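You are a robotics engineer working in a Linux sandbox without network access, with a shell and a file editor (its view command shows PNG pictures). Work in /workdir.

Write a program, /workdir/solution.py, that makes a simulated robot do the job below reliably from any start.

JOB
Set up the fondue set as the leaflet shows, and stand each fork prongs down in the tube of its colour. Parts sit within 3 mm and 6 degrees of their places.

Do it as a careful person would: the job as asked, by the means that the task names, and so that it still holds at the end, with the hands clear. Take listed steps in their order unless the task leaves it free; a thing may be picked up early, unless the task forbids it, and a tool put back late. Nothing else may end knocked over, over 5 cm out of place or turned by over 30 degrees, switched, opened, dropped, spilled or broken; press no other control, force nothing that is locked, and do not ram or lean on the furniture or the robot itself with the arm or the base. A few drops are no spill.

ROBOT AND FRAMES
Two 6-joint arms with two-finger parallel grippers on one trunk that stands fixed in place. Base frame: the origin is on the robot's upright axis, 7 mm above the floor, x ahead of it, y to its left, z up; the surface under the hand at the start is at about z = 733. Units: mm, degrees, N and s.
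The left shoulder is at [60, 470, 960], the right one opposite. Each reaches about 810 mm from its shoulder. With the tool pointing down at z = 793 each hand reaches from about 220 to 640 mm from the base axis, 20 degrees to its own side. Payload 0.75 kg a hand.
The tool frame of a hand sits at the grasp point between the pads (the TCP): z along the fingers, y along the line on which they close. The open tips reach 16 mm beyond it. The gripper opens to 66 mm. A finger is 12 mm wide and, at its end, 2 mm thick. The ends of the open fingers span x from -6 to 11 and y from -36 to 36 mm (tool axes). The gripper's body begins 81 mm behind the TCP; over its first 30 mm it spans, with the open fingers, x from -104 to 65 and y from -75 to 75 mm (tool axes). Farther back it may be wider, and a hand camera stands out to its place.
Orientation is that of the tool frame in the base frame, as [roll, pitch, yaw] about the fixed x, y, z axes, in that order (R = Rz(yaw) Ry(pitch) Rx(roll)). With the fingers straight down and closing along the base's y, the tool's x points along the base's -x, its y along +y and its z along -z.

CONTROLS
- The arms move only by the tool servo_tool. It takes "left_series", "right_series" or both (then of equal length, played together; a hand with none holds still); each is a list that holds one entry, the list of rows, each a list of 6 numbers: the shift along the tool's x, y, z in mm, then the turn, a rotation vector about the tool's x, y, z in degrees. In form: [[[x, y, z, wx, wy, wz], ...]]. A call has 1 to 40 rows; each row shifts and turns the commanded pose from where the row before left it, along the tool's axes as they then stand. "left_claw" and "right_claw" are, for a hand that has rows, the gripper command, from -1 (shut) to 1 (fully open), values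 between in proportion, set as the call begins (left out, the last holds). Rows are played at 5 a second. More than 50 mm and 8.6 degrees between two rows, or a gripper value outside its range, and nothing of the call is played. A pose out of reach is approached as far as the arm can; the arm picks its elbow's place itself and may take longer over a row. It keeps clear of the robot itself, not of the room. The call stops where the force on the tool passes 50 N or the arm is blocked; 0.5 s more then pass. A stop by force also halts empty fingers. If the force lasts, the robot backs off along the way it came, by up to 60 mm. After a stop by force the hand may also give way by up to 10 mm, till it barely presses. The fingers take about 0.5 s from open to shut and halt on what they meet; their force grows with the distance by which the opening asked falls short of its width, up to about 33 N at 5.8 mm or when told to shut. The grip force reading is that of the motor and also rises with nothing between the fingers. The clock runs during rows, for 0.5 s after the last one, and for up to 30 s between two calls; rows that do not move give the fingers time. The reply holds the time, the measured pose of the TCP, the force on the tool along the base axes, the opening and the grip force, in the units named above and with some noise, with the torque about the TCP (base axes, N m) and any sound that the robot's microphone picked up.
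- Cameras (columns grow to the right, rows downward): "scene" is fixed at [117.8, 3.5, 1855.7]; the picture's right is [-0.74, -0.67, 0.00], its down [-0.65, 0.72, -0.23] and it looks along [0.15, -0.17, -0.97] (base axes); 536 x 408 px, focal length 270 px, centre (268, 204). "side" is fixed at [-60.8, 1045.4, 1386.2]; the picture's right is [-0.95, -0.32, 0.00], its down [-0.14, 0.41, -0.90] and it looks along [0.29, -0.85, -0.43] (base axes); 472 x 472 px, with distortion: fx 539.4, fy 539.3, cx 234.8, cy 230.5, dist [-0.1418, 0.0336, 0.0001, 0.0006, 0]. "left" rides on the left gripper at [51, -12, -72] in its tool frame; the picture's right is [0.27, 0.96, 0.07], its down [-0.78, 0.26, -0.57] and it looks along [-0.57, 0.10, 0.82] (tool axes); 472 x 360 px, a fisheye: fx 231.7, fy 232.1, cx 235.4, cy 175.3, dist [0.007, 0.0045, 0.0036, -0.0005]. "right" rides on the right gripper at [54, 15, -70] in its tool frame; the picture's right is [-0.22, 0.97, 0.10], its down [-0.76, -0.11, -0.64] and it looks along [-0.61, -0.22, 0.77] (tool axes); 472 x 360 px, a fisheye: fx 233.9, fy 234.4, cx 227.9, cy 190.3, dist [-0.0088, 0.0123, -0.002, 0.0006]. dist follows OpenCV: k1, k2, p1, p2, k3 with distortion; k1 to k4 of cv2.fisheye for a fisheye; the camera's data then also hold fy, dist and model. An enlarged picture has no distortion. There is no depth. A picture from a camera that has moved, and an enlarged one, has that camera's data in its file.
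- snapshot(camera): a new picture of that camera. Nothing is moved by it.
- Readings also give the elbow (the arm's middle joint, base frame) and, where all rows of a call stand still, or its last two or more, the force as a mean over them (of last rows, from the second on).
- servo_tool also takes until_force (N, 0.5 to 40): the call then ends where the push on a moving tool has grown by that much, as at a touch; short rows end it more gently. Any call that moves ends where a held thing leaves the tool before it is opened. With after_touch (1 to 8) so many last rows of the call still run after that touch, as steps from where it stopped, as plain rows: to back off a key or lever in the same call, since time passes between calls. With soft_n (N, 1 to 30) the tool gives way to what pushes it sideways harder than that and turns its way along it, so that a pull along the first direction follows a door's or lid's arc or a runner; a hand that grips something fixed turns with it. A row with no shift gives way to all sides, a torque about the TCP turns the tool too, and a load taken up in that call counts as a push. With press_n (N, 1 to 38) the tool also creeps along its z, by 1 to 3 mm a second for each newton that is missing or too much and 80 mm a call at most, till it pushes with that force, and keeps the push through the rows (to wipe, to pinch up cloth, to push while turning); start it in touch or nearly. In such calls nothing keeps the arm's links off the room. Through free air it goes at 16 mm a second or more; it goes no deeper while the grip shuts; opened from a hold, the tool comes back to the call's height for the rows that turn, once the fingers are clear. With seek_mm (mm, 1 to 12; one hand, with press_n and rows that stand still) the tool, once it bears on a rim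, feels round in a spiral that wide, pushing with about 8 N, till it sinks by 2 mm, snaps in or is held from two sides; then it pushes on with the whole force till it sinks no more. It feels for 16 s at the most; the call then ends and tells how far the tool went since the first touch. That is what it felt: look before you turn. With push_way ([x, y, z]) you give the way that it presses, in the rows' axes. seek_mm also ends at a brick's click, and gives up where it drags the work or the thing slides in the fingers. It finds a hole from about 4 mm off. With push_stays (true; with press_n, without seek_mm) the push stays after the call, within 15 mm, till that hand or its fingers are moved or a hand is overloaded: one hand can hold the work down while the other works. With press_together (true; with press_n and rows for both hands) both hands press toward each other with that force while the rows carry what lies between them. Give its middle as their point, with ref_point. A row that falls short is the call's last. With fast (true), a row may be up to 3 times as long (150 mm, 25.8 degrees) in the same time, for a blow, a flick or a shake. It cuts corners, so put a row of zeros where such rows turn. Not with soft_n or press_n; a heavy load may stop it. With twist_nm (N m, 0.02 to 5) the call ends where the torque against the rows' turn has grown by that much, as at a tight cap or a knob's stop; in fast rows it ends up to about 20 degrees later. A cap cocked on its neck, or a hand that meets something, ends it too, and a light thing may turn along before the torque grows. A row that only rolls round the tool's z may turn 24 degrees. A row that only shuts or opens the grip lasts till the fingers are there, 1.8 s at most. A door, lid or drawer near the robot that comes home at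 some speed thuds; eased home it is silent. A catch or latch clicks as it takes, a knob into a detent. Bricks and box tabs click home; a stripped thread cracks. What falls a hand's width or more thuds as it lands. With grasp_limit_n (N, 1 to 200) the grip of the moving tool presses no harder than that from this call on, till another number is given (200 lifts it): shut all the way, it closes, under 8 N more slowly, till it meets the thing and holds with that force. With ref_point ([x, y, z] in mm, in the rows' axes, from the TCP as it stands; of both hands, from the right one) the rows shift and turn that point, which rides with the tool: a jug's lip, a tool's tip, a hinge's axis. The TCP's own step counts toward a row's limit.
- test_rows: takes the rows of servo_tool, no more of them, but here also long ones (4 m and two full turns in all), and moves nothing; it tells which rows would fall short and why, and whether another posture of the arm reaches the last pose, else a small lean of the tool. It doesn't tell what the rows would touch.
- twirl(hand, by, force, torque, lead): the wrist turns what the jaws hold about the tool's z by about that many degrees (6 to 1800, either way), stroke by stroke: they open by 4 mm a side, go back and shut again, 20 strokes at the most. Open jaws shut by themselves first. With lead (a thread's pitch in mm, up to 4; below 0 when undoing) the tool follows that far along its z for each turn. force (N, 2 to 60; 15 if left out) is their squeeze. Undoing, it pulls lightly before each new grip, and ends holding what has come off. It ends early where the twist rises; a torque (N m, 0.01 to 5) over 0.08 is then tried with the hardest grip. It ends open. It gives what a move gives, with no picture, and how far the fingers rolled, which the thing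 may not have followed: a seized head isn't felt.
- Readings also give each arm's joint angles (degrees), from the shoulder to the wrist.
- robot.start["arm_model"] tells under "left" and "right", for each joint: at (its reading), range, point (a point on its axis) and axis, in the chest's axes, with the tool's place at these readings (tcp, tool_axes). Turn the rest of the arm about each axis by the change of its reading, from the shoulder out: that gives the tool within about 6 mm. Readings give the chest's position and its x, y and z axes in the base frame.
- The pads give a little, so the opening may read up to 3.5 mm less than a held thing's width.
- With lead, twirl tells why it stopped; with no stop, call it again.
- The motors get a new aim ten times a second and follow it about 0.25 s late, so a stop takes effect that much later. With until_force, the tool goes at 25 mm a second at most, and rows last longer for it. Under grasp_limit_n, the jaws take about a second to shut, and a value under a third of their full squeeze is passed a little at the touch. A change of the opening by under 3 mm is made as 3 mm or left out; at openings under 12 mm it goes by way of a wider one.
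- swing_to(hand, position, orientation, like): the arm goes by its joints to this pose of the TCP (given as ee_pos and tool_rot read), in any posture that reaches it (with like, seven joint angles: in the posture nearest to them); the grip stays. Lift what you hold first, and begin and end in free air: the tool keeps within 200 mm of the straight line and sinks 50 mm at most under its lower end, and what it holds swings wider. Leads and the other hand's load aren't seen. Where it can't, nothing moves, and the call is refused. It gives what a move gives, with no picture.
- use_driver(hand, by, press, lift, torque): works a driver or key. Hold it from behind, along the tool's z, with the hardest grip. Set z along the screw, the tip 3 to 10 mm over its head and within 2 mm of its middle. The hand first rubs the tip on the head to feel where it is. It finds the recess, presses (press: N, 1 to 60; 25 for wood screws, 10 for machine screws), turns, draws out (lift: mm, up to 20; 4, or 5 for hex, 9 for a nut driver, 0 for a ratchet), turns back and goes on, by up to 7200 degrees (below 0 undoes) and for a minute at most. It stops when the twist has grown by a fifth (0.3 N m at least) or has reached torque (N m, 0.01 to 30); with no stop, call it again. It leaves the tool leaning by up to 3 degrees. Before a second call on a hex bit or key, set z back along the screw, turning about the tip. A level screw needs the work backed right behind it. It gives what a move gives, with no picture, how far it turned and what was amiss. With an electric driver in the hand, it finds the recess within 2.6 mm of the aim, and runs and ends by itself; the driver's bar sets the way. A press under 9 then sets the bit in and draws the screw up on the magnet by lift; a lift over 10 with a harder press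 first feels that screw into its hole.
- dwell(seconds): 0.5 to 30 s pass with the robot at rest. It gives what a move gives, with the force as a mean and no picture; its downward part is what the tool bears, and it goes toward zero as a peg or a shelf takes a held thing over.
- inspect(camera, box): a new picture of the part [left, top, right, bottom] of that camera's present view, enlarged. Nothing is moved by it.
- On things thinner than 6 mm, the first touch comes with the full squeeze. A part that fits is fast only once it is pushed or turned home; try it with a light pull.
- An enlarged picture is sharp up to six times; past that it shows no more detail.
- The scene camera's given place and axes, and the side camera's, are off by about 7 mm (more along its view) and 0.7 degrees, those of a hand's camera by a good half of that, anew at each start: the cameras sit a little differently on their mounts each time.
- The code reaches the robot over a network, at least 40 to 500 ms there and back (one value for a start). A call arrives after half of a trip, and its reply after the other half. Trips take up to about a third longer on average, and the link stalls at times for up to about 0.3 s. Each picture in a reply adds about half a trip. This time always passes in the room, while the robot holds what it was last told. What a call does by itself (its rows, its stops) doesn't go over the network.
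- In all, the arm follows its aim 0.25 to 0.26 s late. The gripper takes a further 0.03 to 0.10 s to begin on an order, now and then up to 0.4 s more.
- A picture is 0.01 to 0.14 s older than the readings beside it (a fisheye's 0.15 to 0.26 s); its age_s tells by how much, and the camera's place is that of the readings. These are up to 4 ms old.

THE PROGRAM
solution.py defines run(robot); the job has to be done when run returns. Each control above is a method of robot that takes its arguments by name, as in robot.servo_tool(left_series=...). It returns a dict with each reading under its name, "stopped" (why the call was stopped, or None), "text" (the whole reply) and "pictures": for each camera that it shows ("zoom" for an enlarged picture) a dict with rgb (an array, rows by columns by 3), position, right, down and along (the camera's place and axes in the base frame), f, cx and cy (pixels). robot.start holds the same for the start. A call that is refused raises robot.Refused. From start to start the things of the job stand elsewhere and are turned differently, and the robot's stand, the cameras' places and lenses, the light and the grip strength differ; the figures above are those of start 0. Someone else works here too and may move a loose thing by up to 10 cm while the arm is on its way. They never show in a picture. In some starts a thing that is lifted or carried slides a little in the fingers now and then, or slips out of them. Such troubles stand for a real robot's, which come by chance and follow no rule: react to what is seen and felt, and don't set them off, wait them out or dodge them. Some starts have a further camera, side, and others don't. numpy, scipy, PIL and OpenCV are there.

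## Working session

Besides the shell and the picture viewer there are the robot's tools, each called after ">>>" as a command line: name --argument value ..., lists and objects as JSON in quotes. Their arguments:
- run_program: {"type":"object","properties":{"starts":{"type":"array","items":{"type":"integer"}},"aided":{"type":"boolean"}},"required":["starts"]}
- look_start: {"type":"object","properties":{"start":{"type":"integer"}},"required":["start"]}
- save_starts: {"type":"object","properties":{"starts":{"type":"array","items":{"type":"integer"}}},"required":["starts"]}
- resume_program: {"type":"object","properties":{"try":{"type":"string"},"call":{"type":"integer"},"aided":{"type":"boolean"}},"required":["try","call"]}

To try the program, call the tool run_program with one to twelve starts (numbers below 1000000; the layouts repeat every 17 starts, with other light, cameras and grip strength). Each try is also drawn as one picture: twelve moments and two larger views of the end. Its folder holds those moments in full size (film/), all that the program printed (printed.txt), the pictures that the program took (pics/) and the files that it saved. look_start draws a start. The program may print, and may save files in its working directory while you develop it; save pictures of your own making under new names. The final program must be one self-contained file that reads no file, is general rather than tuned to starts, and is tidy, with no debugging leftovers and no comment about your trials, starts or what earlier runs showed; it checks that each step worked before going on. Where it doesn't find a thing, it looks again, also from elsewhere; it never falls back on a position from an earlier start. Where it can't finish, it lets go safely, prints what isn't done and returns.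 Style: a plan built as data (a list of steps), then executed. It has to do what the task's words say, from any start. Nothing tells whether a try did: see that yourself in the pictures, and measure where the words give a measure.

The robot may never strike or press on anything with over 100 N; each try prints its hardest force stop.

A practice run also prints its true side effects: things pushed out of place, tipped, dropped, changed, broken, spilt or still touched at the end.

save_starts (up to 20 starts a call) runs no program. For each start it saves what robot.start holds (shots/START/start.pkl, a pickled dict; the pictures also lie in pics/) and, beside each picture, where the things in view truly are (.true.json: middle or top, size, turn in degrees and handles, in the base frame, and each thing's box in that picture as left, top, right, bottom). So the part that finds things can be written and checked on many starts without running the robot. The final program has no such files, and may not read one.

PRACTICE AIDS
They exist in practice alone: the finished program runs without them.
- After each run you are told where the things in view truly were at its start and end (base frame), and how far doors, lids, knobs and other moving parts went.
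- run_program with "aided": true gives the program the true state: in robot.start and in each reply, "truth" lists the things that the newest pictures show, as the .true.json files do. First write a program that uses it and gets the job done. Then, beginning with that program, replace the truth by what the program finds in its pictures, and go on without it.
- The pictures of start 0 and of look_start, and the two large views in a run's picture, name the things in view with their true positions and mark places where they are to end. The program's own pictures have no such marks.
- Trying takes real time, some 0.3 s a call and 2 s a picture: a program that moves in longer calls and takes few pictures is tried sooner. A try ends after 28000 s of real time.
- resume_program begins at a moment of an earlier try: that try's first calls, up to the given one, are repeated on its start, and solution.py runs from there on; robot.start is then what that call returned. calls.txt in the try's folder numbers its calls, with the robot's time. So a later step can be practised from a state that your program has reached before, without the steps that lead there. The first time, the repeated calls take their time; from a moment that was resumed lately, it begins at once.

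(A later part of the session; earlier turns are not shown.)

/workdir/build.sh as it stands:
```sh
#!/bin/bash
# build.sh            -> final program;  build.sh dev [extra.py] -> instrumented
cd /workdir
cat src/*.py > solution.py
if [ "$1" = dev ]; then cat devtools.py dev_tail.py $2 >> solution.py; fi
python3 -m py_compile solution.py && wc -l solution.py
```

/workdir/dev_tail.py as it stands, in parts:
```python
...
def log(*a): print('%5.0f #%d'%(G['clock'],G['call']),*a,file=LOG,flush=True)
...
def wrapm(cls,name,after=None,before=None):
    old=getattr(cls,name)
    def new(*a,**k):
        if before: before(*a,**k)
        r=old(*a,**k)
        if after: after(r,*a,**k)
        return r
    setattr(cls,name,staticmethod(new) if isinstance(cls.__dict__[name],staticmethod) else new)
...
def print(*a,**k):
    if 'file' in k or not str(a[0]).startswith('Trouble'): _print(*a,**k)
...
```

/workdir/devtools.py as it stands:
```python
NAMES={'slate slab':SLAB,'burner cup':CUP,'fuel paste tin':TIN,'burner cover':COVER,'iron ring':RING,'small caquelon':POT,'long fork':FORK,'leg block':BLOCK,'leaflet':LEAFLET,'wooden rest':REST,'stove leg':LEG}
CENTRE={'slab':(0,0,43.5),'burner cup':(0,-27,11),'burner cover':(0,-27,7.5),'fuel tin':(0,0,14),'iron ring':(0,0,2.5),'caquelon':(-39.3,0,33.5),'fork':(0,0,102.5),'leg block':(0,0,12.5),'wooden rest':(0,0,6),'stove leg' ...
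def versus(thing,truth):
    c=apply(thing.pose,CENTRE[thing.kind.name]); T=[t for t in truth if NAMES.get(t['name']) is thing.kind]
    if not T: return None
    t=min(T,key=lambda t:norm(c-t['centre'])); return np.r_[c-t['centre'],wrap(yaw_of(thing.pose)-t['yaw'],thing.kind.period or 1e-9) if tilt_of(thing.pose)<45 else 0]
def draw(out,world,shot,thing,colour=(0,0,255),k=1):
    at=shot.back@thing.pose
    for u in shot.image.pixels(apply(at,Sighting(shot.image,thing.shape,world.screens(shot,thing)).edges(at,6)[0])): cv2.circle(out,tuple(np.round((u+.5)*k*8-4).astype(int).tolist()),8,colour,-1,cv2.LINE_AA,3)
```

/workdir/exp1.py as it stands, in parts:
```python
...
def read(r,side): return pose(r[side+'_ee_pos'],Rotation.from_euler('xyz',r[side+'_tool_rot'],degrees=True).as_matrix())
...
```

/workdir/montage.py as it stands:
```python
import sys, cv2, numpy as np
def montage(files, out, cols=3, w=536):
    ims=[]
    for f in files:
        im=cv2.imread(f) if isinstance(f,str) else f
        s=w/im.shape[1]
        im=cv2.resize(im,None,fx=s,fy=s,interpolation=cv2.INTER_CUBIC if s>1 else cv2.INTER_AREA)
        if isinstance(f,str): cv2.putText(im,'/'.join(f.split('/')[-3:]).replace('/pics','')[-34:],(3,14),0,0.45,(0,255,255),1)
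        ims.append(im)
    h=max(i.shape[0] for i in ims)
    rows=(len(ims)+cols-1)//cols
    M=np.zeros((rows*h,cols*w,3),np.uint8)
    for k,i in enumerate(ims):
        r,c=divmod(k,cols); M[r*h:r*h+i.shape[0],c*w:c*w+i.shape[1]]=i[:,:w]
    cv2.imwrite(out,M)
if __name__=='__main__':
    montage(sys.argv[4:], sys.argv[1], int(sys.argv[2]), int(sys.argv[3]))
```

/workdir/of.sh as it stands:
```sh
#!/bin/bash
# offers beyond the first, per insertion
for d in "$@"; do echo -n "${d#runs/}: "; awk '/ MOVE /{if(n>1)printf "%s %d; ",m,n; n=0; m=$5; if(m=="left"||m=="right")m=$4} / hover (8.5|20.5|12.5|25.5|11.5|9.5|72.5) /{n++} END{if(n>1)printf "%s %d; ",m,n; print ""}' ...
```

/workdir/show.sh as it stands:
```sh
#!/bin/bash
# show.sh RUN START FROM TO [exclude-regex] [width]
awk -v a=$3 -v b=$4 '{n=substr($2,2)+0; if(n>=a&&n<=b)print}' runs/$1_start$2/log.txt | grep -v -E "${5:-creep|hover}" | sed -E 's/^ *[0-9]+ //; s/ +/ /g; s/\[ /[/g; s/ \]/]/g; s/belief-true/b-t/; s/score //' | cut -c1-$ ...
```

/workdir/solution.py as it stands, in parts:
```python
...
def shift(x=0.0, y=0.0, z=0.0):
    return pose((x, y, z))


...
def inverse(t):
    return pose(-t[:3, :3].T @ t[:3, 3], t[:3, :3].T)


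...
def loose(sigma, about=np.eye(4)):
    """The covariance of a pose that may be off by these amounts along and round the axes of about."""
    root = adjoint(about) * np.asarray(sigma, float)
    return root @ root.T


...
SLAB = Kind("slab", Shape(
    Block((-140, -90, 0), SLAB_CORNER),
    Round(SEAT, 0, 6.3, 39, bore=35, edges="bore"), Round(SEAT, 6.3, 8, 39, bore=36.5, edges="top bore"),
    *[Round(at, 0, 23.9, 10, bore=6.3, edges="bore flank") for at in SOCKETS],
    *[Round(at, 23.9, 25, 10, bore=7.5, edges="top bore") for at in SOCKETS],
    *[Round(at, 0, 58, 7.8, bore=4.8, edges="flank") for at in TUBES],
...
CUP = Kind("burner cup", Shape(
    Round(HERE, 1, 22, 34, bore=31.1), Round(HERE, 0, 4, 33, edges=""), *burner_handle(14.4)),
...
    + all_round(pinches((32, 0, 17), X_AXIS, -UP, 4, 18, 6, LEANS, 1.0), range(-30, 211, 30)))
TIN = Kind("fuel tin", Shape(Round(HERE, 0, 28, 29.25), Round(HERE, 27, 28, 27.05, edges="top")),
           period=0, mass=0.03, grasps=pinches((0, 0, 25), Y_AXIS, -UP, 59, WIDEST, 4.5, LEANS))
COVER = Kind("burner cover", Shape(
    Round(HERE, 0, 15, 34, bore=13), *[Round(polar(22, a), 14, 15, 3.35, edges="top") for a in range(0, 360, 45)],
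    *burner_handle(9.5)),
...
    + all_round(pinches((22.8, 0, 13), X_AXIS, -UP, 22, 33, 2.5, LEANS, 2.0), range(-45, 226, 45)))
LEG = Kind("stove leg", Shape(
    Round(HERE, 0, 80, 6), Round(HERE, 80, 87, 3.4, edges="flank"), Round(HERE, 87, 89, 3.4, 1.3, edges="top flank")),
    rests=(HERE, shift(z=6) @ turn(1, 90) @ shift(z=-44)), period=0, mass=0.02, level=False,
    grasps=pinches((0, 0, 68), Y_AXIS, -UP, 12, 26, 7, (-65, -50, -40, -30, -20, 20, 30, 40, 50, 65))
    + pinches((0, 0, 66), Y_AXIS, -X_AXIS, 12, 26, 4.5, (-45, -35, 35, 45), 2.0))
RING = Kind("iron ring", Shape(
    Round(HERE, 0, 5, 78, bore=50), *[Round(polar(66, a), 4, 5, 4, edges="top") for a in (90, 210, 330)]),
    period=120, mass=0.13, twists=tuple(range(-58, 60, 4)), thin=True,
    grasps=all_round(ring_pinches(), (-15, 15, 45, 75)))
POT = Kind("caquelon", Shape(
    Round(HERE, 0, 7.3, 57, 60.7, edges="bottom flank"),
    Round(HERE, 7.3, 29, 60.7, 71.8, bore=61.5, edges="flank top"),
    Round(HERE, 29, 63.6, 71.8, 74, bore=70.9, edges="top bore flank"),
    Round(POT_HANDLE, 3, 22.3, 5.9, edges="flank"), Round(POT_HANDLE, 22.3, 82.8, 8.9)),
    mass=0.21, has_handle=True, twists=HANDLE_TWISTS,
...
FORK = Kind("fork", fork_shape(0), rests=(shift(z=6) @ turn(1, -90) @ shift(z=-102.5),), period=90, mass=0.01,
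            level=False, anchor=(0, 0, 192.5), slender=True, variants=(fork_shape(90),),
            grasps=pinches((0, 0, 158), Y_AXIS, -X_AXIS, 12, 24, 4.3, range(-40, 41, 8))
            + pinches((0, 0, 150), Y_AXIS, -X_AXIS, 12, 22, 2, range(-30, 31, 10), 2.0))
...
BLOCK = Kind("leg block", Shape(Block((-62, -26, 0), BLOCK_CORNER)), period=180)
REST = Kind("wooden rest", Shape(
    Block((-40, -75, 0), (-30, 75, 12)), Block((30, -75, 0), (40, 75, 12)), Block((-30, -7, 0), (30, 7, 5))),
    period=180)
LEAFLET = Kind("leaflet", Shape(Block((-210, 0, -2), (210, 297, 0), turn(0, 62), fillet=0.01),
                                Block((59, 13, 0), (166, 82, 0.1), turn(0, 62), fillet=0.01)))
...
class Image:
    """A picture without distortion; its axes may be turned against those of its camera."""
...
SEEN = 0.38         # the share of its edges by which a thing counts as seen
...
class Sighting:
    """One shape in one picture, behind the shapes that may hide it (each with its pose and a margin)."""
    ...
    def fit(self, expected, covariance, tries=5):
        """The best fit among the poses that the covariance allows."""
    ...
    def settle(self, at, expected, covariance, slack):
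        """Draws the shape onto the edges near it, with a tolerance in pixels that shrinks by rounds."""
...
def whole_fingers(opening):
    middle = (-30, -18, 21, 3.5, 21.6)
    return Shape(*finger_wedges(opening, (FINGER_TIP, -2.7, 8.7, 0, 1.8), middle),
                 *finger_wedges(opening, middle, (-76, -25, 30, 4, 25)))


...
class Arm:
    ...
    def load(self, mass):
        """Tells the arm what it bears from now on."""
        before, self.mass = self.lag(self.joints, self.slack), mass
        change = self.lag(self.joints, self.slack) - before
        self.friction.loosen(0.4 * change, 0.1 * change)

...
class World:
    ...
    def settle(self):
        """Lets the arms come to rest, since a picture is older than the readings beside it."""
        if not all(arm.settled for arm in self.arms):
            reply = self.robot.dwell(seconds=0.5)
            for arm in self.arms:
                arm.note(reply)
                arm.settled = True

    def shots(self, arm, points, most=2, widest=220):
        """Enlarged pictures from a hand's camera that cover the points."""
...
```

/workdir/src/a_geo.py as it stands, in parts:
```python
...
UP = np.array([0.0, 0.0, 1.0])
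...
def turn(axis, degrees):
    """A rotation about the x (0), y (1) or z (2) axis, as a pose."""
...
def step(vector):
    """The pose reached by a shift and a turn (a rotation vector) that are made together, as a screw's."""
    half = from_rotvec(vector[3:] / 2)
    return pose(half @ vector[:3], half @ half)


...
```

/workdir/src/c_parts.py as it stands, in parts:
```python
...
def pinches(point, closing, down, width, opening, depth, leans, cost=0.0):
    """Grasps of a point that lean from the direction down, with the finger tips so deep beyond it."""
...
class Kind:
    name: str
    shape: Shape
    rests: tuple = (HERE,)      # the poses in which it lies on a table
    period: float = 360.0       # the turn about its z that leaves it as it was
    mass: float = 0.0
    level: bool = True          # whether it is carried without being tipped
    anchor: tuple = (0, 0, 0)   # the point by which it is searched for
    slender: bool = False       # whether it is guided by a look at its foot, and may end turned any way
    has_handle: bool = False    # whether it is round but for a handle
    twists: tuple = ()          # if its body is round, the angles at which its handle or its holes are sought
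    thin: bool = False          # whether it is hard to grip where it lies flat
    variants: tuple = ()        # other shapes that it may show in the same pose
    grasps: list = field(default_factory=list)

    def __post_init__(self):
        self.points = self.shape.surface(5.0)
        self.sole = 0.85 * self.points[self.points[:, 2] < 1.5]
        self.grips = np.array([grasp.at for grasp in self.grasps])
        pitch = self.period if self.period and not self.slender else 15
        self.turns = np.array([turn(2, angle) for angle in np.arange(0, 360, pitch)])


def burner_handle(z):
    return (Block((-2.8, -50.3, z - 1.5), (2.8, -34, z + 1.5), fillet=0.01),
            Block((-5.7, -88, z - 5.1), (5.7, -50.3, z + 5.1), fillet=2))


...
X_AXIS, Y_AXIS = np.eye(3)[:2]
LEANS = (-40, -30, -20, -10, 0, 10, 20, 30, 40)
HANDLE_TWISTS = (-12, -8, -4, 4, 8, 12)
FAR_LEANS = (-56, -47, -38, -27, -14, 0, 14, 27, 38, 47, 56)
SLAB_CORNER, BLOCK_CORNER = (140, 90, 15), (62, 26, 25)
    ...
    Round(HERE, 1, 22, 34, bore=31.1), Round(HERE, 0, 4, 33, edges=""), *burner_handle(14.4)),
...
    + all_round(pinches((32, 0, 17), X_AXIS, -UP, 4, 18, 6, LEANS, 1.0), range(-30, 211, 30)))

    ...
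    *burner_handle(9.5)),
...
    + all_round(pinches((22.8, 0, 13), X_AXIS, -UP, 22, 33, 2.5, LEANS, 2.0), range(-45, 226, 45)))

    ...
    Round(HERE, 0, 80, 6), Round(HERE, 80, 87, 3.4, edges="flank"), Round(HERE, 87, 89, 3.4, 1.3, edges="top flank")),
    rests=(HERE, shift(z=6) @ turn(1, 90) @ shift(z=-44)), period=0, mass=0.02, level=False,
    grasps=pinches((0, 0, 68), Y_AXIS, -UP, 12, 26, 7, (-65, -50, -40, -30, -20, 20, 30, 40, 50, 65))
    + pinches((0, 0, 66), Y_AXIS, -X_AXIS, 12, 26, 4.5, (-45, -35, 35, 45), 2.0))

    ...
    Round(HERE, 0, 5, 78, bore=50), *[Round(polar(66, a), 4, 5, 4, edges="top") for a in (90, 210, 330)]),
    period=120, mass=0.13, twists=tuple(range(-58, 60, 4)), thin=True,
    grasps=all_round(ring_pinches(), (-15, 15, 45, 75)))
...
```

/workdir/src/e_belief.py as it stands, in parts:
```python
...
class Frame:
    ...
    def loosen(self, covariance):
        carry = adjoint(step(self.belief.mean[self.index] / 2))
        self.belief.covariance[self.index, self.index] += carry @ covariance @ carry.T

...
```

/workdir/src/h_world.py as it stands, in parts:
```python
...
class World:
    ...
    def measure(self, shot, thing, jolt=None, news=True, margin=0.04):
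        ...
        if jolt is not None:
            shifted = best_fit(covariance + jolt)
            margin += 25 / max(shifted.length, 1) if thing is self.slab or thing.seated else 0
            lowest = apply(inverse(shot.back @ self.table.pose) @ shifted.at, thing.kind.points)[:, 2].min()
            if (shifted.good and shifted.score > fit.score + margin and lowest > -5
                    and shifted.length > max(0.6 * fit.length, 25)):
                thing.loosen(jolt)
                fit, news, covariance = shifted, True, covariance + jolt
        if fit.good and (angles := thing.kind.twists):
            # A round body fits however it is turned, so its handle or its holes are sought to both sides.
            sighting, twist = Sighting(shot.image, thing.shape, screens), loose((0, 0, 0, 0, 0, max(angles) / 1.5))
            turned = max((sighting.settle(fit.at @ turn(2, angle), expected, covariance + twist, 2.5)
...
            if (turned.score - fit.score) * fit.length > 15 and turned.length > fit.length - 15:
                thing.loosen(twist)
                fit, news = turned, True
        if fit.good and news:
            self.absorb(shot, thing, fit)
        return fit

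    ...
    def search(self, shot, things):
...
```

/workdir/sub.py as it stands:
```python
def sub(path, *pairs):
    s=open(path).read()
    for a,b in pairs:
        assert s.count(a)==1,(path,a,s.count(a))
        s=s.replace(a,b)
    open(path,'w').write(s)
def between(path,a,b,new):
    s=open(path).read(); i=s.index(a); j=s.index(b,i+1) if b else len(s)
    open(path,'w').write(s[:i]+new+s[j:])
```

```bash
cd /workdir && grep -E "MOVE|TROUBLE|DONE|SOUND" runs/054_start75/log.txt | grep -v survey | sed -E 's/ +/ /g' | cut -c1-140 | head -24; grep -E "caquelon" runs/054_start88/log.txt | grep -v "pic " | sed -E 's/ +/ /g' | cut -c1-140 | tail -28
```

```text
 130 #68 MOVE burner cup right cost 17.2 grasp 61 final real 230
 158 #73 TROUBLE the burner cup isn't where it was
 170 #88 MOVE burner cup right cost 18.8 grasp 13 [ 448.6 -172.1 746.8] real 274
 246 #118 MOVE burner cup right cost 14.9 grasp 61 final real 315
 332 #168 DONE burner cup error 0.11 [ 0.2 0.1 -0.9 -0. -0.1 -0.1] true [-51.9 -25.3 28.5] yaw -15 tilt 0 belief-true [ 0. -0.7 -1.4]
 349 #183 MOVE fuel tin right cost 6.9 grasp 17 final real 426
 449 #233 DONE fuel tin error 0.07 [ 0.3 -0.2 -0.9 -0.1 -0.1 119.9] true [-45.2 0.8 35.5] yaw 38 tilt 0 belief-true [ 0.5 -0.6 -1.4]
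 466 #248 MOVE burner cover right cost 7.6 grasp 1 [ 418.6 -247.1 746.5] real 540
 516 #265 TROUBLE the right arm was stopped (stopped in row 7 (right hand): the held thing left the tool; the commanded pose is now the meas
 529 #282 MOVE burner cover right cost 8.4 grasp 102 [ 448.6 -147.1 747.1] real 606
 585 #299 TROUBLE the right arm was stopped (stopped in row 9 (right hand): the held thing left the tool; the commanded pose is now the meas
 595 #314 MOVE burner cover right cost 7.7 grasp 15 [ 418.6 -247.1 747.3] real 650
 681 #347 MOVE burner cover right cost 2.3 grasp 8 final real 694
 710 #359 TROUBLE the right arm was stopped (stopped in row 11 (right hand): the held thing left the tool; the commanded pose is now the mea
 722 #375 MOVE burner cover right cost 2.8 grasp 7 final real 732
 836 #427 DONE burner cover error 0.25 [ 0.5 0.5 -1. -0. 0. -0.2] true [-38.3 -25.3 46.5] yaw 14 tilt 0 belief-true [ 0.6 -0.2 -1. ]
 857 #443 MOVE stove leg right cost 12.5 grasp 21 final real 880
 977 #499 DONE stove leg error 0.05 [ -0.2 -0.1 -0.9 0.1 0.1 -60.5] true [-44.5 66.9 61.5] yaw 45 tilt 0 belief-true [-0.6 -1.1 -0.9]
 998 #515 MOVE stove leg right cost 7.0 grasp 9 final real 1010
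 1098 #558 DONE stove leg error 0.05 [ 0.2 -0.2 -0.9 0.1 0. -59.6] true [-101.8 -33.1 61.5] yaw 72 tilt 0 belief-true [-0.4 -0.2 -0.9]
 1119 #574 MOVE stove leg right cost 0.6 grasp 3 final real 1106
 1335 #694 DONE stove leg error 0.13 [ 0.3 0.8 -0.2 1.3 -0.6 147.5] true [ 11.8 -33. 61.5] yaw 105 tilt 0 belief-true [ 0.3 -0.1 -0.2]
 1352 #709 MOVE iron ring left cost 81.5 grasp 30 [433.6 -72.1 740.8] real 1362
 1442 #742 MOVE iron ring right cost 17.4 grasp 170 [ 432.5 -307. 755.5] DRAG real 1439
 1090 #649 caquelon tilt 1.5 true [-85.1 -0.5 135.5] yaw 0 tilt 1 belief-true [-1. -1.1 -0.3]
 1090 #651 caquelon tilt 1.5 true [-85.1 -0.5 135.5] yaw 0 tilt 1 belief-true [-0.7 -1.3 -0.4]
 1103 #659 caquelon tilt 1.4 true [-84. -2.4 136.5] yaw 0 tilt 1 belief-true [-0.4 -1. -0.7]
 1103 #661 caquelon tilt 1.4 true [-84. -2.4 136.5] yaw 0 tilt 1 belief-true [ 0.1 -1. -0.6]
 1115 #668 caquelon tilt 1.2 true [-88.4 4.4 136.5] yaw -1 tilt 1 belief-true [-0.6 -0.7 -0.5]
 1115 #670 caquelon tilt 1.0 true [-88.4 4.4 136.5] yaw -1 tilt 1 belief-true [-0.1 -0.5 -0.4]
 1129 #678 caquelon tilt 1.4 true [-87.4 4.4 136.5] yaw -1 tilt 1 belief-true [-0.3 -1.2 -0.9]
 1129 #680 caquelon tilt 1.3 true [-87.4 4.4 136.5] yaw -1 tilt 1 belief-true [-0.1 -1.3 -1. ]
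 1138 #684 caquelon tilt 0.2 true [-87.3 3.4 135.5] yaw -1 tilt 0 belief-true [ 0.4 -1.2 -0.6]
 1138 #686 caquelon tilt 0.2 true [-87.3 3.4 135.5] yaw -1 tilt 0 belief-true [ 0.2 -1.1 -0.7]
 1138 #686 DONE caquelon error 1.09 [-2.7 1.7 -0.5 0.1 -0.2 -1. ] true [-87.3 3.4 135.5] yaw -1 tilt 0 belief-true [ 0.2 -1.1 -0.7]
 1168 #702 caquelon tilt 0.2 true [-87.3 3.4 135.5] yaw -1 tilt 0 belief-true [ 0.4 -0.1 -0.7]
 1174 #703 MOVE caquelon right cost 2.9 grasp 338 final real 1419
 1184 #706 caquelon tilt 0.2 true [-87.3 3.4 135.5] yaw -1 tilt 0 belief-true [ 0.5 -0.5 -0.6]
 1191 #711 caquelon tilt 0.2 true [-87.3 3.4 135.5] yaw -1 tilt 0 belief-true [ 0.6 -0.6 -0.6]
 1199 #716 SHIFT small caquelon [-3. 0. 0. 2.] servo_tool since 715
 1204 #720 caquelon tilt 3.4 true [-84.3 3.6 178.5] yaw 2 tilt 3 belief-true [-0.1 -0.9 0.4]
 1214 #725 caquelon tilt 0.1 true [-84.1 0.6 166.5] yaw -1 tilt 0 belief-true [-0.2 -0.4 0. ]
 1214 #727 caquelon tilt 0.1 true [-84.2 1.6 166.5] yaw -1 tilt 0 belief-true [ 0.1 -1.5 0. ]
 1227 #733 caquelon tilt 0.2 true [-85.2 1.5 150.5] yaw -1 tilt 0 belief-true [-0.4 -1.2 -0. ]
 1227 #735 caquelon tilt 0.3 true [-86.2 1.5 150.5] yaw -1 tilt 0 belief-true [ 0.4 -1.7 -0. ]
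 1241 #744 caquelon tilt 0.9 true [-85.1 0.5 135.5] yaw -1 tilt 1 belief-true [-0.4 -0.8 -0.4]
 1241 #746 caquelon tilt 1.0 true [-85.1 0.5 135.5] yaw -1 tilt 1 belief-true [-0.5 -0.8 0.6]
 1248 #749 caquelon tilt 1.1 true [-85.1 0.5 135.5] yaw -1 tilt 1 belief-true [-0.4 -0.7 -0.5]
 1248 #751 caquelon tilt 1.1 true [-85.1 0.5 135.5] yaw -1 tilt 1 belief-true [-0.4 -0.8 0.5]
 1257 #755 caquelon tilt 0.2 true [-85.1 0.5 135.5] yaw -1 tilt 0 belief-true [ 0.3 -1.2 -0.5]
 1257 #757 caquelon tilt 0.2 true [-85.1 0.5 135.5] yaw -1 tilt 0 belief-true [ 0.3 -1.2 -0.5]
 1257 #757 DONE caquelon error 0.29 [-0.4 -0.8 -0.3 0.1 -0.3 -0.3] true [-85.1 0.5 135.5] yaw -1 tilt 0 belief-true [ 0.3 -1.2 -0.5]
```

```bash
cd /workdir && ./of.sh runs/054_*; ./show.sh 054 75 585 694 "creep|pic|travel" 120 | grep -v "hover 30" | awk '!(/stove leg tilt/ && (n++%2==0))' | head -50; cat t_lo.py
```

```text
054_start75: leg 2; leg 6; 
054_start84: 
054_start85: fork 2; fork 2; 
054_start86: leg 3; 
054_start87: 
054_start88: cup 2; leg 2; 
054_start89: 
054_start90: leg 2; 
054_start91: 
054_start92: 
054_start93: leg 3; 
054_start94: 
#585 straight err [0.1 1.2 0.7] 0.7 open 10.5
#591 slab tilt 0.1 true [0. 0. 43.5] yaw 0 tilt 0 b-t [-0. -0. 0.]
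#592 stove leg tilt 3.9 true [13.7 -32.4 93.5] yaw 105 tilt 0 b-t [1. 1. 17.1]
#597 stove leg tilt 3.3 true [13. -33.6 68.5] yaw 105 tilt 2 b-t [1.7 0.3 22.5]
#603 hover 25.5 [-0.2 -0.3 24.3]
#606 SHIFT burner cover [1. 1. 0. 0.] servo_tool since 605
#606 SHIFT burner cup [1. 1. 0. 0.] servo_tool since 605
#606 SHIFT slate slab [1. 0. 0. 0.] servo_tool since 605
#608 sink [2.7 1.8 17.6]
#613 stove leg tilt 2.7 true [13. -33.6 73.5] yaw 105 tilt 1 b-t [1. 1.3 14.]
#615 hover 25.5 [-0.2 0.2 24.2]
#620 sink [3.1 2. 17.2]
#623 stove leg tilt 4.4 true [13. -33.6 74.5] yaw 106 tilt 1 b-t [1.5 1.9 17.1]
#630 hover 25.5 [0.4 -0. 25.3]
#633 SHIFT burner cover [1. 0. 0. 0.] servo_tool since 632
#633 SHIFT burner cup [1. 0. 0. 0.] servo_tool since 632
#633 SHIFT slate slab [1. 0. 0. 0.] servo_tool since 632
#634 sink [3.3 1.7 21.]
#639 stove leg tilt 3.6 true [13. -33.6 70.5] yaw 107 tilt 2 b-t [2. 1.3 20.1]
#641 hover 25.5 [-0.5 0.1 25.2]
#646 sink [3.9 1.3 16.3]
#656 stove leg tilt 3.8 true [13. -33.6 73.5] yaw 108 tilt 2 b-t [2.4 3. 18.4]
#658 SHIFT burner cover [-1. -1. 0. 0.] servo_tool since 657
#658 SHIFT burner cup [-1. 0. 0. 0.] servo_tool since 657
#658 SHIFT slate slab [-1. 0. 0. 0.] servo_tool since 657
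#659 SHIFT burner cover [-1. 0. 0. 0.] servo_tool since 658
#659 SHIFT burner cup [-1. -1. 0. 0.] servo_tool since 658
#659 SHIFT slate slab [-1. -1. 0. 0.] servo_tool since 658
#661 hover 25.5 [0.4 -0.1 26.6]
#667 sink [5.7 3.3 13.4]
#669 stove leg tilt 4.9 true [10.5 -32.3 61.5] yaw 107 tilt 2 b-t [3. 1.8 13.7]
#670 entered False 17.2 3.1
#675 stove leg tilt 2.2 true [12.7 -32.7 73.5] yaw 106 tilt 1 b-t [1.7 0.4 11.8]
#680 hover 25.5 [-0.7 0.1 26.5]
#686 sink [3.2 2.8 7.]
#688 stove leg tilt 5.5 true [10.5 -32.3 61.5] yaw 105 tilt 2 b-t [3. 2.6 7.4]
#689 entered True 7.5 1.2
#690 grip 17.6 -> 17.6 0.1
#691 straight err [0.5 0.8 1.6] 0.3 open 17.6
#693 stove leg tilt 2.3 true [11.8 -33. 61.5] yaw 105 tilt 0 b-t [5.3 4.5 -3.]
#694 DONE stove leg error 0.13 [0.3 0.8 -0.2 1.3 -0.6 147.5] true [11.8 -33. 61.5] yaw 105 tilt 0 b-t [0.3 -0.1 -0.2]
import glob,re,sys,collections
C=collections.Counter(); rows=[]
for f in sorted(sum((glob.glob('runs/%s_start*/log.txt'%r) for r in sys.argv[1:]),[])):
    cur=None
    for l in open(f):
        m=re.search(r'MOVE stove leg (\w+) cost (\S+) grasp (\d+) final',l)
        if m: cur=[f[5:-8],float(m[2]),int(m[3]),0,None]; rows.append(cur)
        elif 'MOVE ' in l: cur=None
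        elif cur and 'hover 25.5' in l: cur[3]+=1
        elif cur and 'travel right' in l and not cur[3]: cur[4]=re.search(r'q (\[.*?\])',l)[1]
print(collections.Counter(r[3] for r in rows))
for r in rows:
    if r[3]>2: print(*r)
```

```bash
cd /workdir && cat > t_bz.py <<'E'
import glob,re,sys,numpy as np
for f in sorted(sum((glob.glob('runs/%s_start*/log.txt'%r) for r in sys.argv[1:]),[])):
    cur=None; rows=[]
    for l in open(f):
        m=re.search(r'#(\d+) MOVE (.*?) (left|right) cost (\S+) grasp (\d+) (final)?',l)
        if m: cur=[m[1],m[2],m[5],[],False]; rows.append(cur) if m[6] else 0
        elif cur and 'grip 0' in l: cur[4]=True
        elif cur and ' grip ' in l: cur[4]=False
        elif cur and cur[4] and cur[1]+' tilt' in l:
            m=re.search(r'belief-true \[(.*?)\]',l)
            if m: cur[3].append(np.array(m[1].split(),float))
    for r in rows:
        e=np.array(r[3][1:]).reshape(-1,3); e=e[np.abs(e).max(1)<40]
        if len(e) and np.abs(e).max()>(4.5 if 'fork' not in r[1] else 6): print(f[5:-8],r[:3],len(e),e[np.abs(e).max(1).argmax()])
E
python t_bz.py 04[1-5] 05[3-4]
```

```text
042_start55 ['130', 'fuel tin', '3'] 8 [ 0.4 -0.5 -5. ]
042_start55 ['193', 'burner cover', '13'] 8 [-0.7  0.  -5.1]
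042_start56 ['496', 'stove leg', '14'] 8 [ 0.7  0.8 -7. ]
045_start57 ['317', 'stove leg', '26'] 10 [ 2.8  2.8 -6.2]
045_start57 ['610', 'caquelon', '206'] 10 [-4.9  3.  20.7]
053_start79 ['398', 'stove leg', '3'] 6 [-3.1  4.1 -5.3]
054_start75 ['574', 'stove leg', '3'] 18 [ 1.7  0.3 22.5]
054_start94 ['562', 'caquelon', '7'] 8 [ 2.6  9.1 11.2]
```

```bash
cd /workdir && ./show.sh 054 75 574 597 "creep|travel|hover" 120; ./show.sh 054 94 562 620 "creep|travel|hover|slab|ring" 120 | head -30; python montage.py /tmp/m.png 4 390 $(grep -E "#(58[5-9]|59[0-7]) .* pic .* stove" runs/054_start75/log.txt | awk '{printf "runs/054_start75/o%03d.jpg ",$4}')
```

```text
#574 survey slab 0.50/2709, leaf 0.64/1661, caqu 0.64/1273, ring 0.68/1120, rest 0.58/674, bloc 0.81/526 MOVED 1.5 0.8, 
#574 MOVE stove leg right cost 0.6 grasp 3 final real 1106
#577 pic 119 leg block 0.66 len 57 d [-0.3 0.4 -0.1 0. 0.1 0.] 
#577 pic 119 stove leg 0.82 len 139 d [0.3 0.2 0.2 -0.2 0.5 -0.] 
#577 stove leg tilt 0.5 true [344. -97.5 49.5] yaw 19 tilt 0 b-t [-0.6 -2.3 -0.3]
#581 pic 120 leg block 0.70 len 83 d [0.1 0.2 0.1 0. -0. -0.] 
#581 pic 120 stove leg 0.84 len 146 d [0. -0. 0.1 0. -0. -0.] 
#581 stove leg tilt 0.4 true [344. -97.5 49.5] yaw 19 tilt 0 b-t [-0.6 -2.3 -0.2]
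#583 sink [0.2 -0. 0.2]
#584 grip 0 -> 10.6 33.1
#585 straight err [0.1 1.2 0.7] 0.7 open 10.5
#587 pic 121 stove leg 0.69 len 131 d [-0.2 -0.6 -0.4 -0.6 0.2 0.] 
#587 stove leg tilt 1.0 true [343. -97.8 77.5] yaw 11 tilt 0 b-t [-0.7 -2.3 17.]
#591 pic 122 slab 0.45 len 2011 d [-0.4 -0.3 -0.4 -0. 0.1 -0.] 
#591 slab tilt 0.1 true [0. 0. 43.5] yaw 0 tilt 0 b-t [-0. -0. 0.]
#592 pic 123 slab 0.45 len 1715 d [-0. 0. 0.1 0. 0. -0.] 
#592 pic 123 stove leg 0.69 len 124 d [-0.9 -2.3 1. -4.2 0.3 -1.6] 
#592 stove leg tilt 3.9 true [13.7 -32.4 93.5] yaw 105 tilt 0 b-t [1. 1. 17.1]
#593 pic 124 slab 0.55 len 789 d [-0. 0. 0.4 -0.1 -0.1 0.1] 
#593 pic 124 stove leg 0.55 len 115 d [3.4 1.6 4.8 3.9 -0.8 1.8] 
#593 stove leg tilt 0.1 true [13.7 -32.4 93.5] yaw 105 tilt 0 b-t [-2.9 1.3 21.5]
#597 pic 125 slab 0.44 len 1563 d [-0.1 -0.1 0.2 0. -0. -0.] 
#597 pic 125 stove leg 0.74 len 109 d [-3. -1.3 0.1 -3.2 -0.8 -1.3] 
#597 stove leg tilt 3.3 true [13. -33.6 68.5] yaw 105 tilt 2 b-t [1.7 0.3 22.5]
#562 MOVE caquelon right cost 1.9 grasp 7 final real 1094
#566 pic 139 caquelon 0.56 len 269 d [0.1 0.3 -0.2 -0.1 0.2 -0.2] 
#566 pic 140 caquelon 0.58 len 219 d [0.1 -0.3 0.3 -0.2 -0. -0.] 
#566 caquelon tilt 0.2 true [187.8 -228.9 33.5] yaw 111 tilt 0 b-t [-0. 0.4 0.]
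#571 pic 141 caquelon 0.60 len 297 d [-0.2 -0.1 -0.4 -0.1 -0. -0.] 
#571 pic 142 caquelon 0.60 len 164 d [0. -0.1 -0. -0. 0.1 0.] 
#571 caquelon tilt 0.3 true [187.8 -228.9 33.5] yaw 111 tilt 0 b-t [0.1 0.4 -0.1]
#574 sink [-0.5 0.2 -0.5]
#575 grip 0 -> 3.5 32.8
#576 straight err [1.9 -1. 2.1] 0.6 open 3.5
#579 pic 143 caquelon 0.67 len 41 d [-1.2 7.1 10.2 6.6 -4.5 3.] 
#579 pic 144 caquelon 0.44 len 81 d [-1. 0.9 -0.7 1.6 2. 0.2] 
#579 caquelon tilt 7.5 true [193.8 -231.8 77.5] yaw 115 tilt 5 b-t [-7.1 -0.9 11.6]
#586 pic 146 caquelon 0.09 len 712 d [0.9 -0.7 -2.7 -0.6 -0.8 -0.9] MISS
#586 caquelon tilt 0.3 true [-88.7 -8.4 158.5] yaw 2 tilt 12 b-t [3.4 8.9 9.7]
#588 pic 147 caquelon 0.61 len 41 d [-0.9 0.8 1.2 0.5 0.2 0.5] 
#588 pic 148 caquelon 0.30 len 159 d [-1.2 0.8 1.9 1.7 2.1 0.3] MISS
#588 caquelon tilt 0.6 true [-88.7 -8.4 158.5] yaw 2 tilt 12 b-t [2.6 9.1 11.2]
#593 pic 149 caquelon 0.48 len 722 d [-1.2 -6.8 -11.4 -7.8 2.9 1.3] 
#593 caquelon tilt 8.7 true [-85.7 -7.3 141.5] yaw 1 tilt 9 b-t [0.8 0. -1.2]
#595 pic 150 caquelon 0.67 len 36 d [-0.5 -0.5 -1. -0.3 0.7 0.1] 
#595 pic 151 caquelon 0.49 len 352 d [-1. 0.2 2.6 0. -0.5 1.] 
#595 caquelon tilt 9.0 true [-85.7 -7.3 141.5] yaw 1 tilt 9 b-t [-0.3 -0.6 0.7]
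#604 SHIFT burner cover [2. 1. 0. 0.] servo_tool since 603
#604 SHIFT burner cup [2. 1. 0. 0.] servo_tool since 603
#605 sink [1.4 -1.7 1.2]
#607 pic 152 caquelon 0.43 len 637 d [0. -0.4 -2.1 -0. 0.6 -0.6] 
#607 caquelon tilt 0.3 true [-82.8 -1.2 135.5] yaw -1 tilt 0 b-t [1.1 2. -1.]
#609 pic 153 caquelon 0.60 len 35 d [0.1 -1. 2.3 -0.1 -0. 0.1] 
#609 pic 154 caquelon 0.55 len 350 d [-0.4 0.6 -1.2 0.2 0.4 0.1] 
```

View /tmp/m.png

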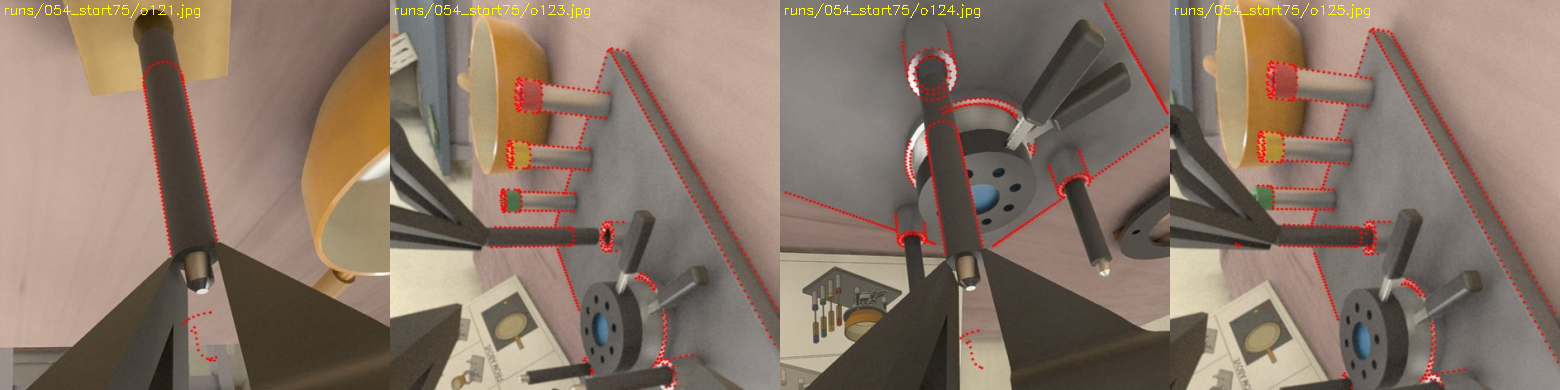

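```bash
cd /workdir && cat > t_tw.py <<'E'
import pickle,glob,sys,time
exec(open('solution.py').read().split('# ======== dev')[0])
K={k.name:k for k in (SLAB,CUP,TIN,COVER,RING,POT,FORK,BLOCK,LEAFLET,REST,LEG)}
rng=np.random.default_rng(1)
kind=K[sys.argv[1]]
g0=[];rows=[];T=[]
for f in sorted(glob.glob('runs/*/shots.pkl')):
    for s in pickle.load(open(f,'rb')):
        if s['kind']!=kind.name or s['score']<SEEN: continue
        im=Image(s['pic']); scr=[(K[n].shape,at,.8) for n,at in s['others'] if n in K]+[(whole_fingers(round(s['opening'])),s['hand'],.5)]
        sg=Sighting(im,kind.shape,scr); cov=loose((.5,.5,.5,.3,.3,0)); out=[]
        for err in (0,rng.uniform(5,20)):
            ex=s['at']@shift(z=err); fit=sg.fit(ex,cov)
            if not fit.good: continue
            t=time.time()
            tr=max((sg.settle(fit.at@shift(z=a),ex,cov+loose((0,0,14,0,0,0)),2.5) for a in (-21,-18,-15,-12,-9,-6,-3,3,6,9)),key=lambda f:f.score); T.append(time.time()-t)
            gain=(tr.score-fit.score)*fit.length; ok=gain>15 and tr.length>fit.length-15; e=(inverse(s['at'])@tr.at)[2,3]
            if err==0: g0.append((round(gain,1),round(e,1),f[5:-10],s['n'],s['held']))
            else: rows.append((s['held'],gain,ok,e))
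print(len(g0),np.mean(T),[(float(g[0]),float(g[1]))+g[2:] for g in sorted(g0)[::-1][:8]])
R=np.array(rows,float)
for h in (0,1):
    r=R[R[:,0]==h]; print('held',h,len(r),'taken',r[:,2].sum(),'wrong',np.round(r[(r[:,2]>0)&(abs(r[:,3])>2.5)][:,3],1),'gain pct',np.percentile(r[:,1],[25,50,75]).round(1))
E
python t_tw.py "stove leg"; python t_tw.py fork
```

```text
73 0.14546342787703848 [(4.1, 6.3, '020_start4', 68, False), (2.2, 0.6, '020_start1', 75, False), (1.4, -0.4, '020_start4', 66, False), (1.1, -0.0, '020_start1', 85, False), (0.6, -0.7, '020_start1', 72, False), (0.5, 0.3, '020_start7', 54, False), (0.5, -0.0, '020_start7', 47, True), (0.5, -1.9, '020_start1', 75, False)]
held 0 31 taken 16.0 wrong [] gain pct [ 6.1 23.1 31.2]
held 1 19 taken 18.0 wrong [] gain pct [25.  28.9 34.5]
175 0.207057224418262 [(11.3, 3.5, '020_start1', 179, False), (10.2, -0.9, '020_start4', 134, False), (10.1, 0.0, '020_start4', 126, False), (9.4, -1.2, '020_start4', 101, False), (7.6, 1.8, '020_start1', 189, False), (6.6, 0.1, '020_start4', 107, False), (6.4, 2.3, '020_start4', 139, False), (5.9, 3.3, '020_start1', 188, False)]
held 0 78 taken 29.0 wrong [-2.9  3.5  3.9] gain pct [17.6 30.5 39.8]
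held 1 90 taken 43.0 wrong [25.] gain pct [10.5 20.6 29. ]
```

```bash
cd /workdir && grep -n -A6 "^def loose\|^def step" src/a_geo.py src/e_belief.py | cut -d- -f3- | head -20; python - <<'E'
from sub import sub
sub('src/c_parts.py',
("    twists: tuple = ()          # if its body is round, the angles at which its handle or its holes are sought\n","    lookalikes: tuple = ()      # steps that leave most of its outline as it was\n"),
("HANDLE_TWISTS = (-12, -8, -4, 4, 8, 12)\n","HANDLE_TWISTS = twists((-12, -8, -4, 4, 8, 12))\n"),
("def burner_handle(z):",'''def twists(angles):
    return tuple(np.array([0, 0, 0, 0, 0, angle]) for angle in angles)


def rises(heights):
    return tuple(np.array([0, 0, height, 0, 0, 0]) for height in heights)


def burner_handle(z):'''),
("    mass=0.03, has_handle=True, twists=HANDLE_TWISTS, grasps=pinches((0, -64, 14.4), X_AXIS, -UP, 11.4, 26, 9, LEANS)\n","    mass=0.03, has_handle=True, lookalikes=HANDLE_TWISTS,\n    grasps=pinches((0, -64, 14.4), X_AXIS, -UP, 11.4, 26, 9, LEANS)\n"),
("    mass=0.02, has_handle=True, twists=HANDLE_TWISTS, grasps=pinches((0, -64, 9.5), X_AXIS, -UP, 11.4, 26, 7.5, LEANS)\n","    mass=0.02, has_handle=True, lookalikes=HANDLE_TWISTS,\n    grasps=pinches((0, -64, 9.5), X_AXIS, -UP, 11.4, 26, 7.5, LEANS)\n"),
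("has_handle=True, twists=HANDLE_TWISTS,\n","has_handle=True, lookalikes=HANDLE_TWISTS,\n"),
("twists=tuple(range(-58, 60, 4))","lookalikes=twists(range(-58, 60, 4))"),
("period=0, mass=0.02, level=False,\n","period=0, mass=0.02, level=False,\n    lookalikes=rises(range(-20, 11, 3)),\n"))
sub('src/h_world.py',
("""        if fit.good and (angles := thing.kind.twists):
            # A round body fits however it is turned, so its handle or its holes are sought to both sides.
            sighting, twist = Sighting(shot.image, thing.shape, screens), loose((0, 0, 0, 0, 0, max(angles) / 1.5))
            turned = max((sighting.settle(fit.at @ turn(2, angle), expected, covariance + twist, 2.5)
                          for angle in angles), key=lambda fit: fit.score)
            if (turned.score - fit.score) * fit.length > 15 and turned.length > fit.length - 15:
                thing.loosen(twist)
                fit, news = turned, True
""","""        if fit.good and (moves := thing.kind.lookalikes):
            # A round body fits however it is turned, and a rod however it has slid: its handle, holes or ends decide.
            sighting, play = Sighting(shot.image, thing.shape, screens), loose(np.abs(moves).max(0) / 1.5)
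            other = max((sighting.settle(fit.at @ step(move), expected, covariance + play, 2.5) for move in moves),
                        key=lambda fit: fit.score)
            if (other.score - fit.score) * fit.length > 15 and other.length > fit.length - 15:
                thing.loosen(play)
                fit, news = other, True
"""))
E
awk 'length>120' src/*.py; cat src/e_belief.py | sed -n 1,102p
```

```text
src/a_geo.py:65:def step(vector):
    """The pose reached by a shift and a turn (a rotation vector) that are made together, as a screw's."""
    half = from_rotvec(vector[3:] / 2)
    return pose(half @ vector[:3], half @ half)


def unstep(t):

src/a_geo.py:84:def loose(sigma, about=np.eye(4)):
    """The covariance of a pose that may be off by these amounts along and round the axes of about."""
    root = adjoint(about) * np.asarray(sigma, float)
    return root @ root.T


def yaw_of(t):


# ---------------------------------------------------------------------------
# What is believed about every pose, and how surely
# ---------------------------------------------------------------------------

class Belief:
    """A Kalman filter over small corrections to all frames."""

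    def __init__(self):
        self.mean, self.covariance = np.zeros(0), np.zeros((0, 0))

    def allot(self, count):
        first = len(self.mean)
        self.mean, self.covariance = np.pad(self.mean, (0, count)), np.pad(self.covariance, (0, count))
        return slice(first, first + count)

    def fade(self, index, covariance, keep=0.0):
        """Keeps this share of what is known about these corrections; the rest is drawn anew."""
        self.mean[index] *= keep
        self.covariance[index, :] *= keep
        self.covariance[:, index] *= keep
        self.covariance[index, index] += (1 - keep ** 2) * covariance

    @staticmethod
    def link(frame, other):
        """How the corrections move a frame against another, along the axes of the first."""
        return adjoint(inverse(frame.pose)) @ (frame.slopes() - other.slopes())

    def doubt(self, frame, other):
        link = self.link(frame, other)
        return link @ self.covariance @ link.T

    def absorb(self, frame, other, at, information, pull=np.zeros(6)):
        """Takes in a measurement which says that the frame has the pose at in the other frame."""
        prior = self.mean.copy()
        for _ in range(3):
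            link = self.link(frame, other)
            off = unstep(inverse(other.pose @ at) @ frame.pose) + link @ (prior - self.mean)
            spill = self.covariance @ link.T
            gain = spill @ np.linalg.inv(np.eye(6) + information @ link @ spill)
            self.mean = prior + gain @ (pull - information @ off)
        self.covariance -= gain @ information @ spill.T
        self.covariance = (self.covariance + self.covariance.T) / 2


class Frame:
    """A pose within a parent frame (or the base frame), with its correction in the belief."""

    def __init__(self, belief, parent=None, local=HERE, covariance=np.zeros((6, 6))):
        self.belief, self.index = belief, belief.allot(6)
        self.put(parent, local, covariance)

    def put(self, parent, local, covariance):
        self.parent, self.nominal = parent, local
        self.belief.fade(self.index, covariance)

    def loosen(self, covariance):
        carry = adjoint(step(self.belief.mean[self.index] / 2))
        self.belief.covariance[self.index, self.index] += carry @ covariance @ carry.T

    @property
    def local(self):
        return self.nominal @ step(self.belief.mean[self.index])

    @property
    def pose(self):
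        return self.parent.pose @ self.local if self.parent else self.local

    def slopes(self):
        slopes = self.parent.slopes() if self.parent else np.zeros((6, len(self.belief.mean)))
        slopes[:, self.index] += adjoint(self.pose @ step(-self.belief.mean[self.index] / 2))
        return slopes


class Thing(Frame):
    """A part or an obstacle. It has no parent for as long as its place isn't known."""

    def __init__(self, belief, kind, colour=None):
        super().__init__(belief)
        self.kind, self.colour = kind, colour
        self.name = f"{colour} {kind.name}" if colour else kind.name
        self.seated = False
        self.missed = []        # the places at which it was sought in vain

    def misses_at(self, place):
        return sum(norm(apply(place, self.shape.middle) - spot) < 12 for spot in self.missed)

    def lose(self):
        self.missed, self.parent, self.seated = [self.middle], None, False

    @property
    def located(self):
        return self.parent.located if isinstance(self.parent, Thing) else self.parent is not None

    @property
    def shape(self):
        return self.kind.shape

    @property
    def middle(self):
        return apply(self.pose, self.shape.middle)
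```

```bash
cd /workdir && cat > x_inj.py <<'E'
def _inj(r,k,arm,thing,move):
    if thing.kind is RING and move.spot is None and not G.get('inj') and os.urandom(1)[0]<100:
        G['inj']=1; thing.nominal=thing.nominal@turn(2,22); log('INJECT ring yaw')
wrapm(Worker,'take',_inj)
E
./build.sh dev x_inj.py; for d in runs/0[0-4]*; do rm -rf $d/pics $d/film; done; df -h /workdir | tail -1
```

```text
2641 solution.py
/dev/vda        252G  7.0G   75G   9% /
```

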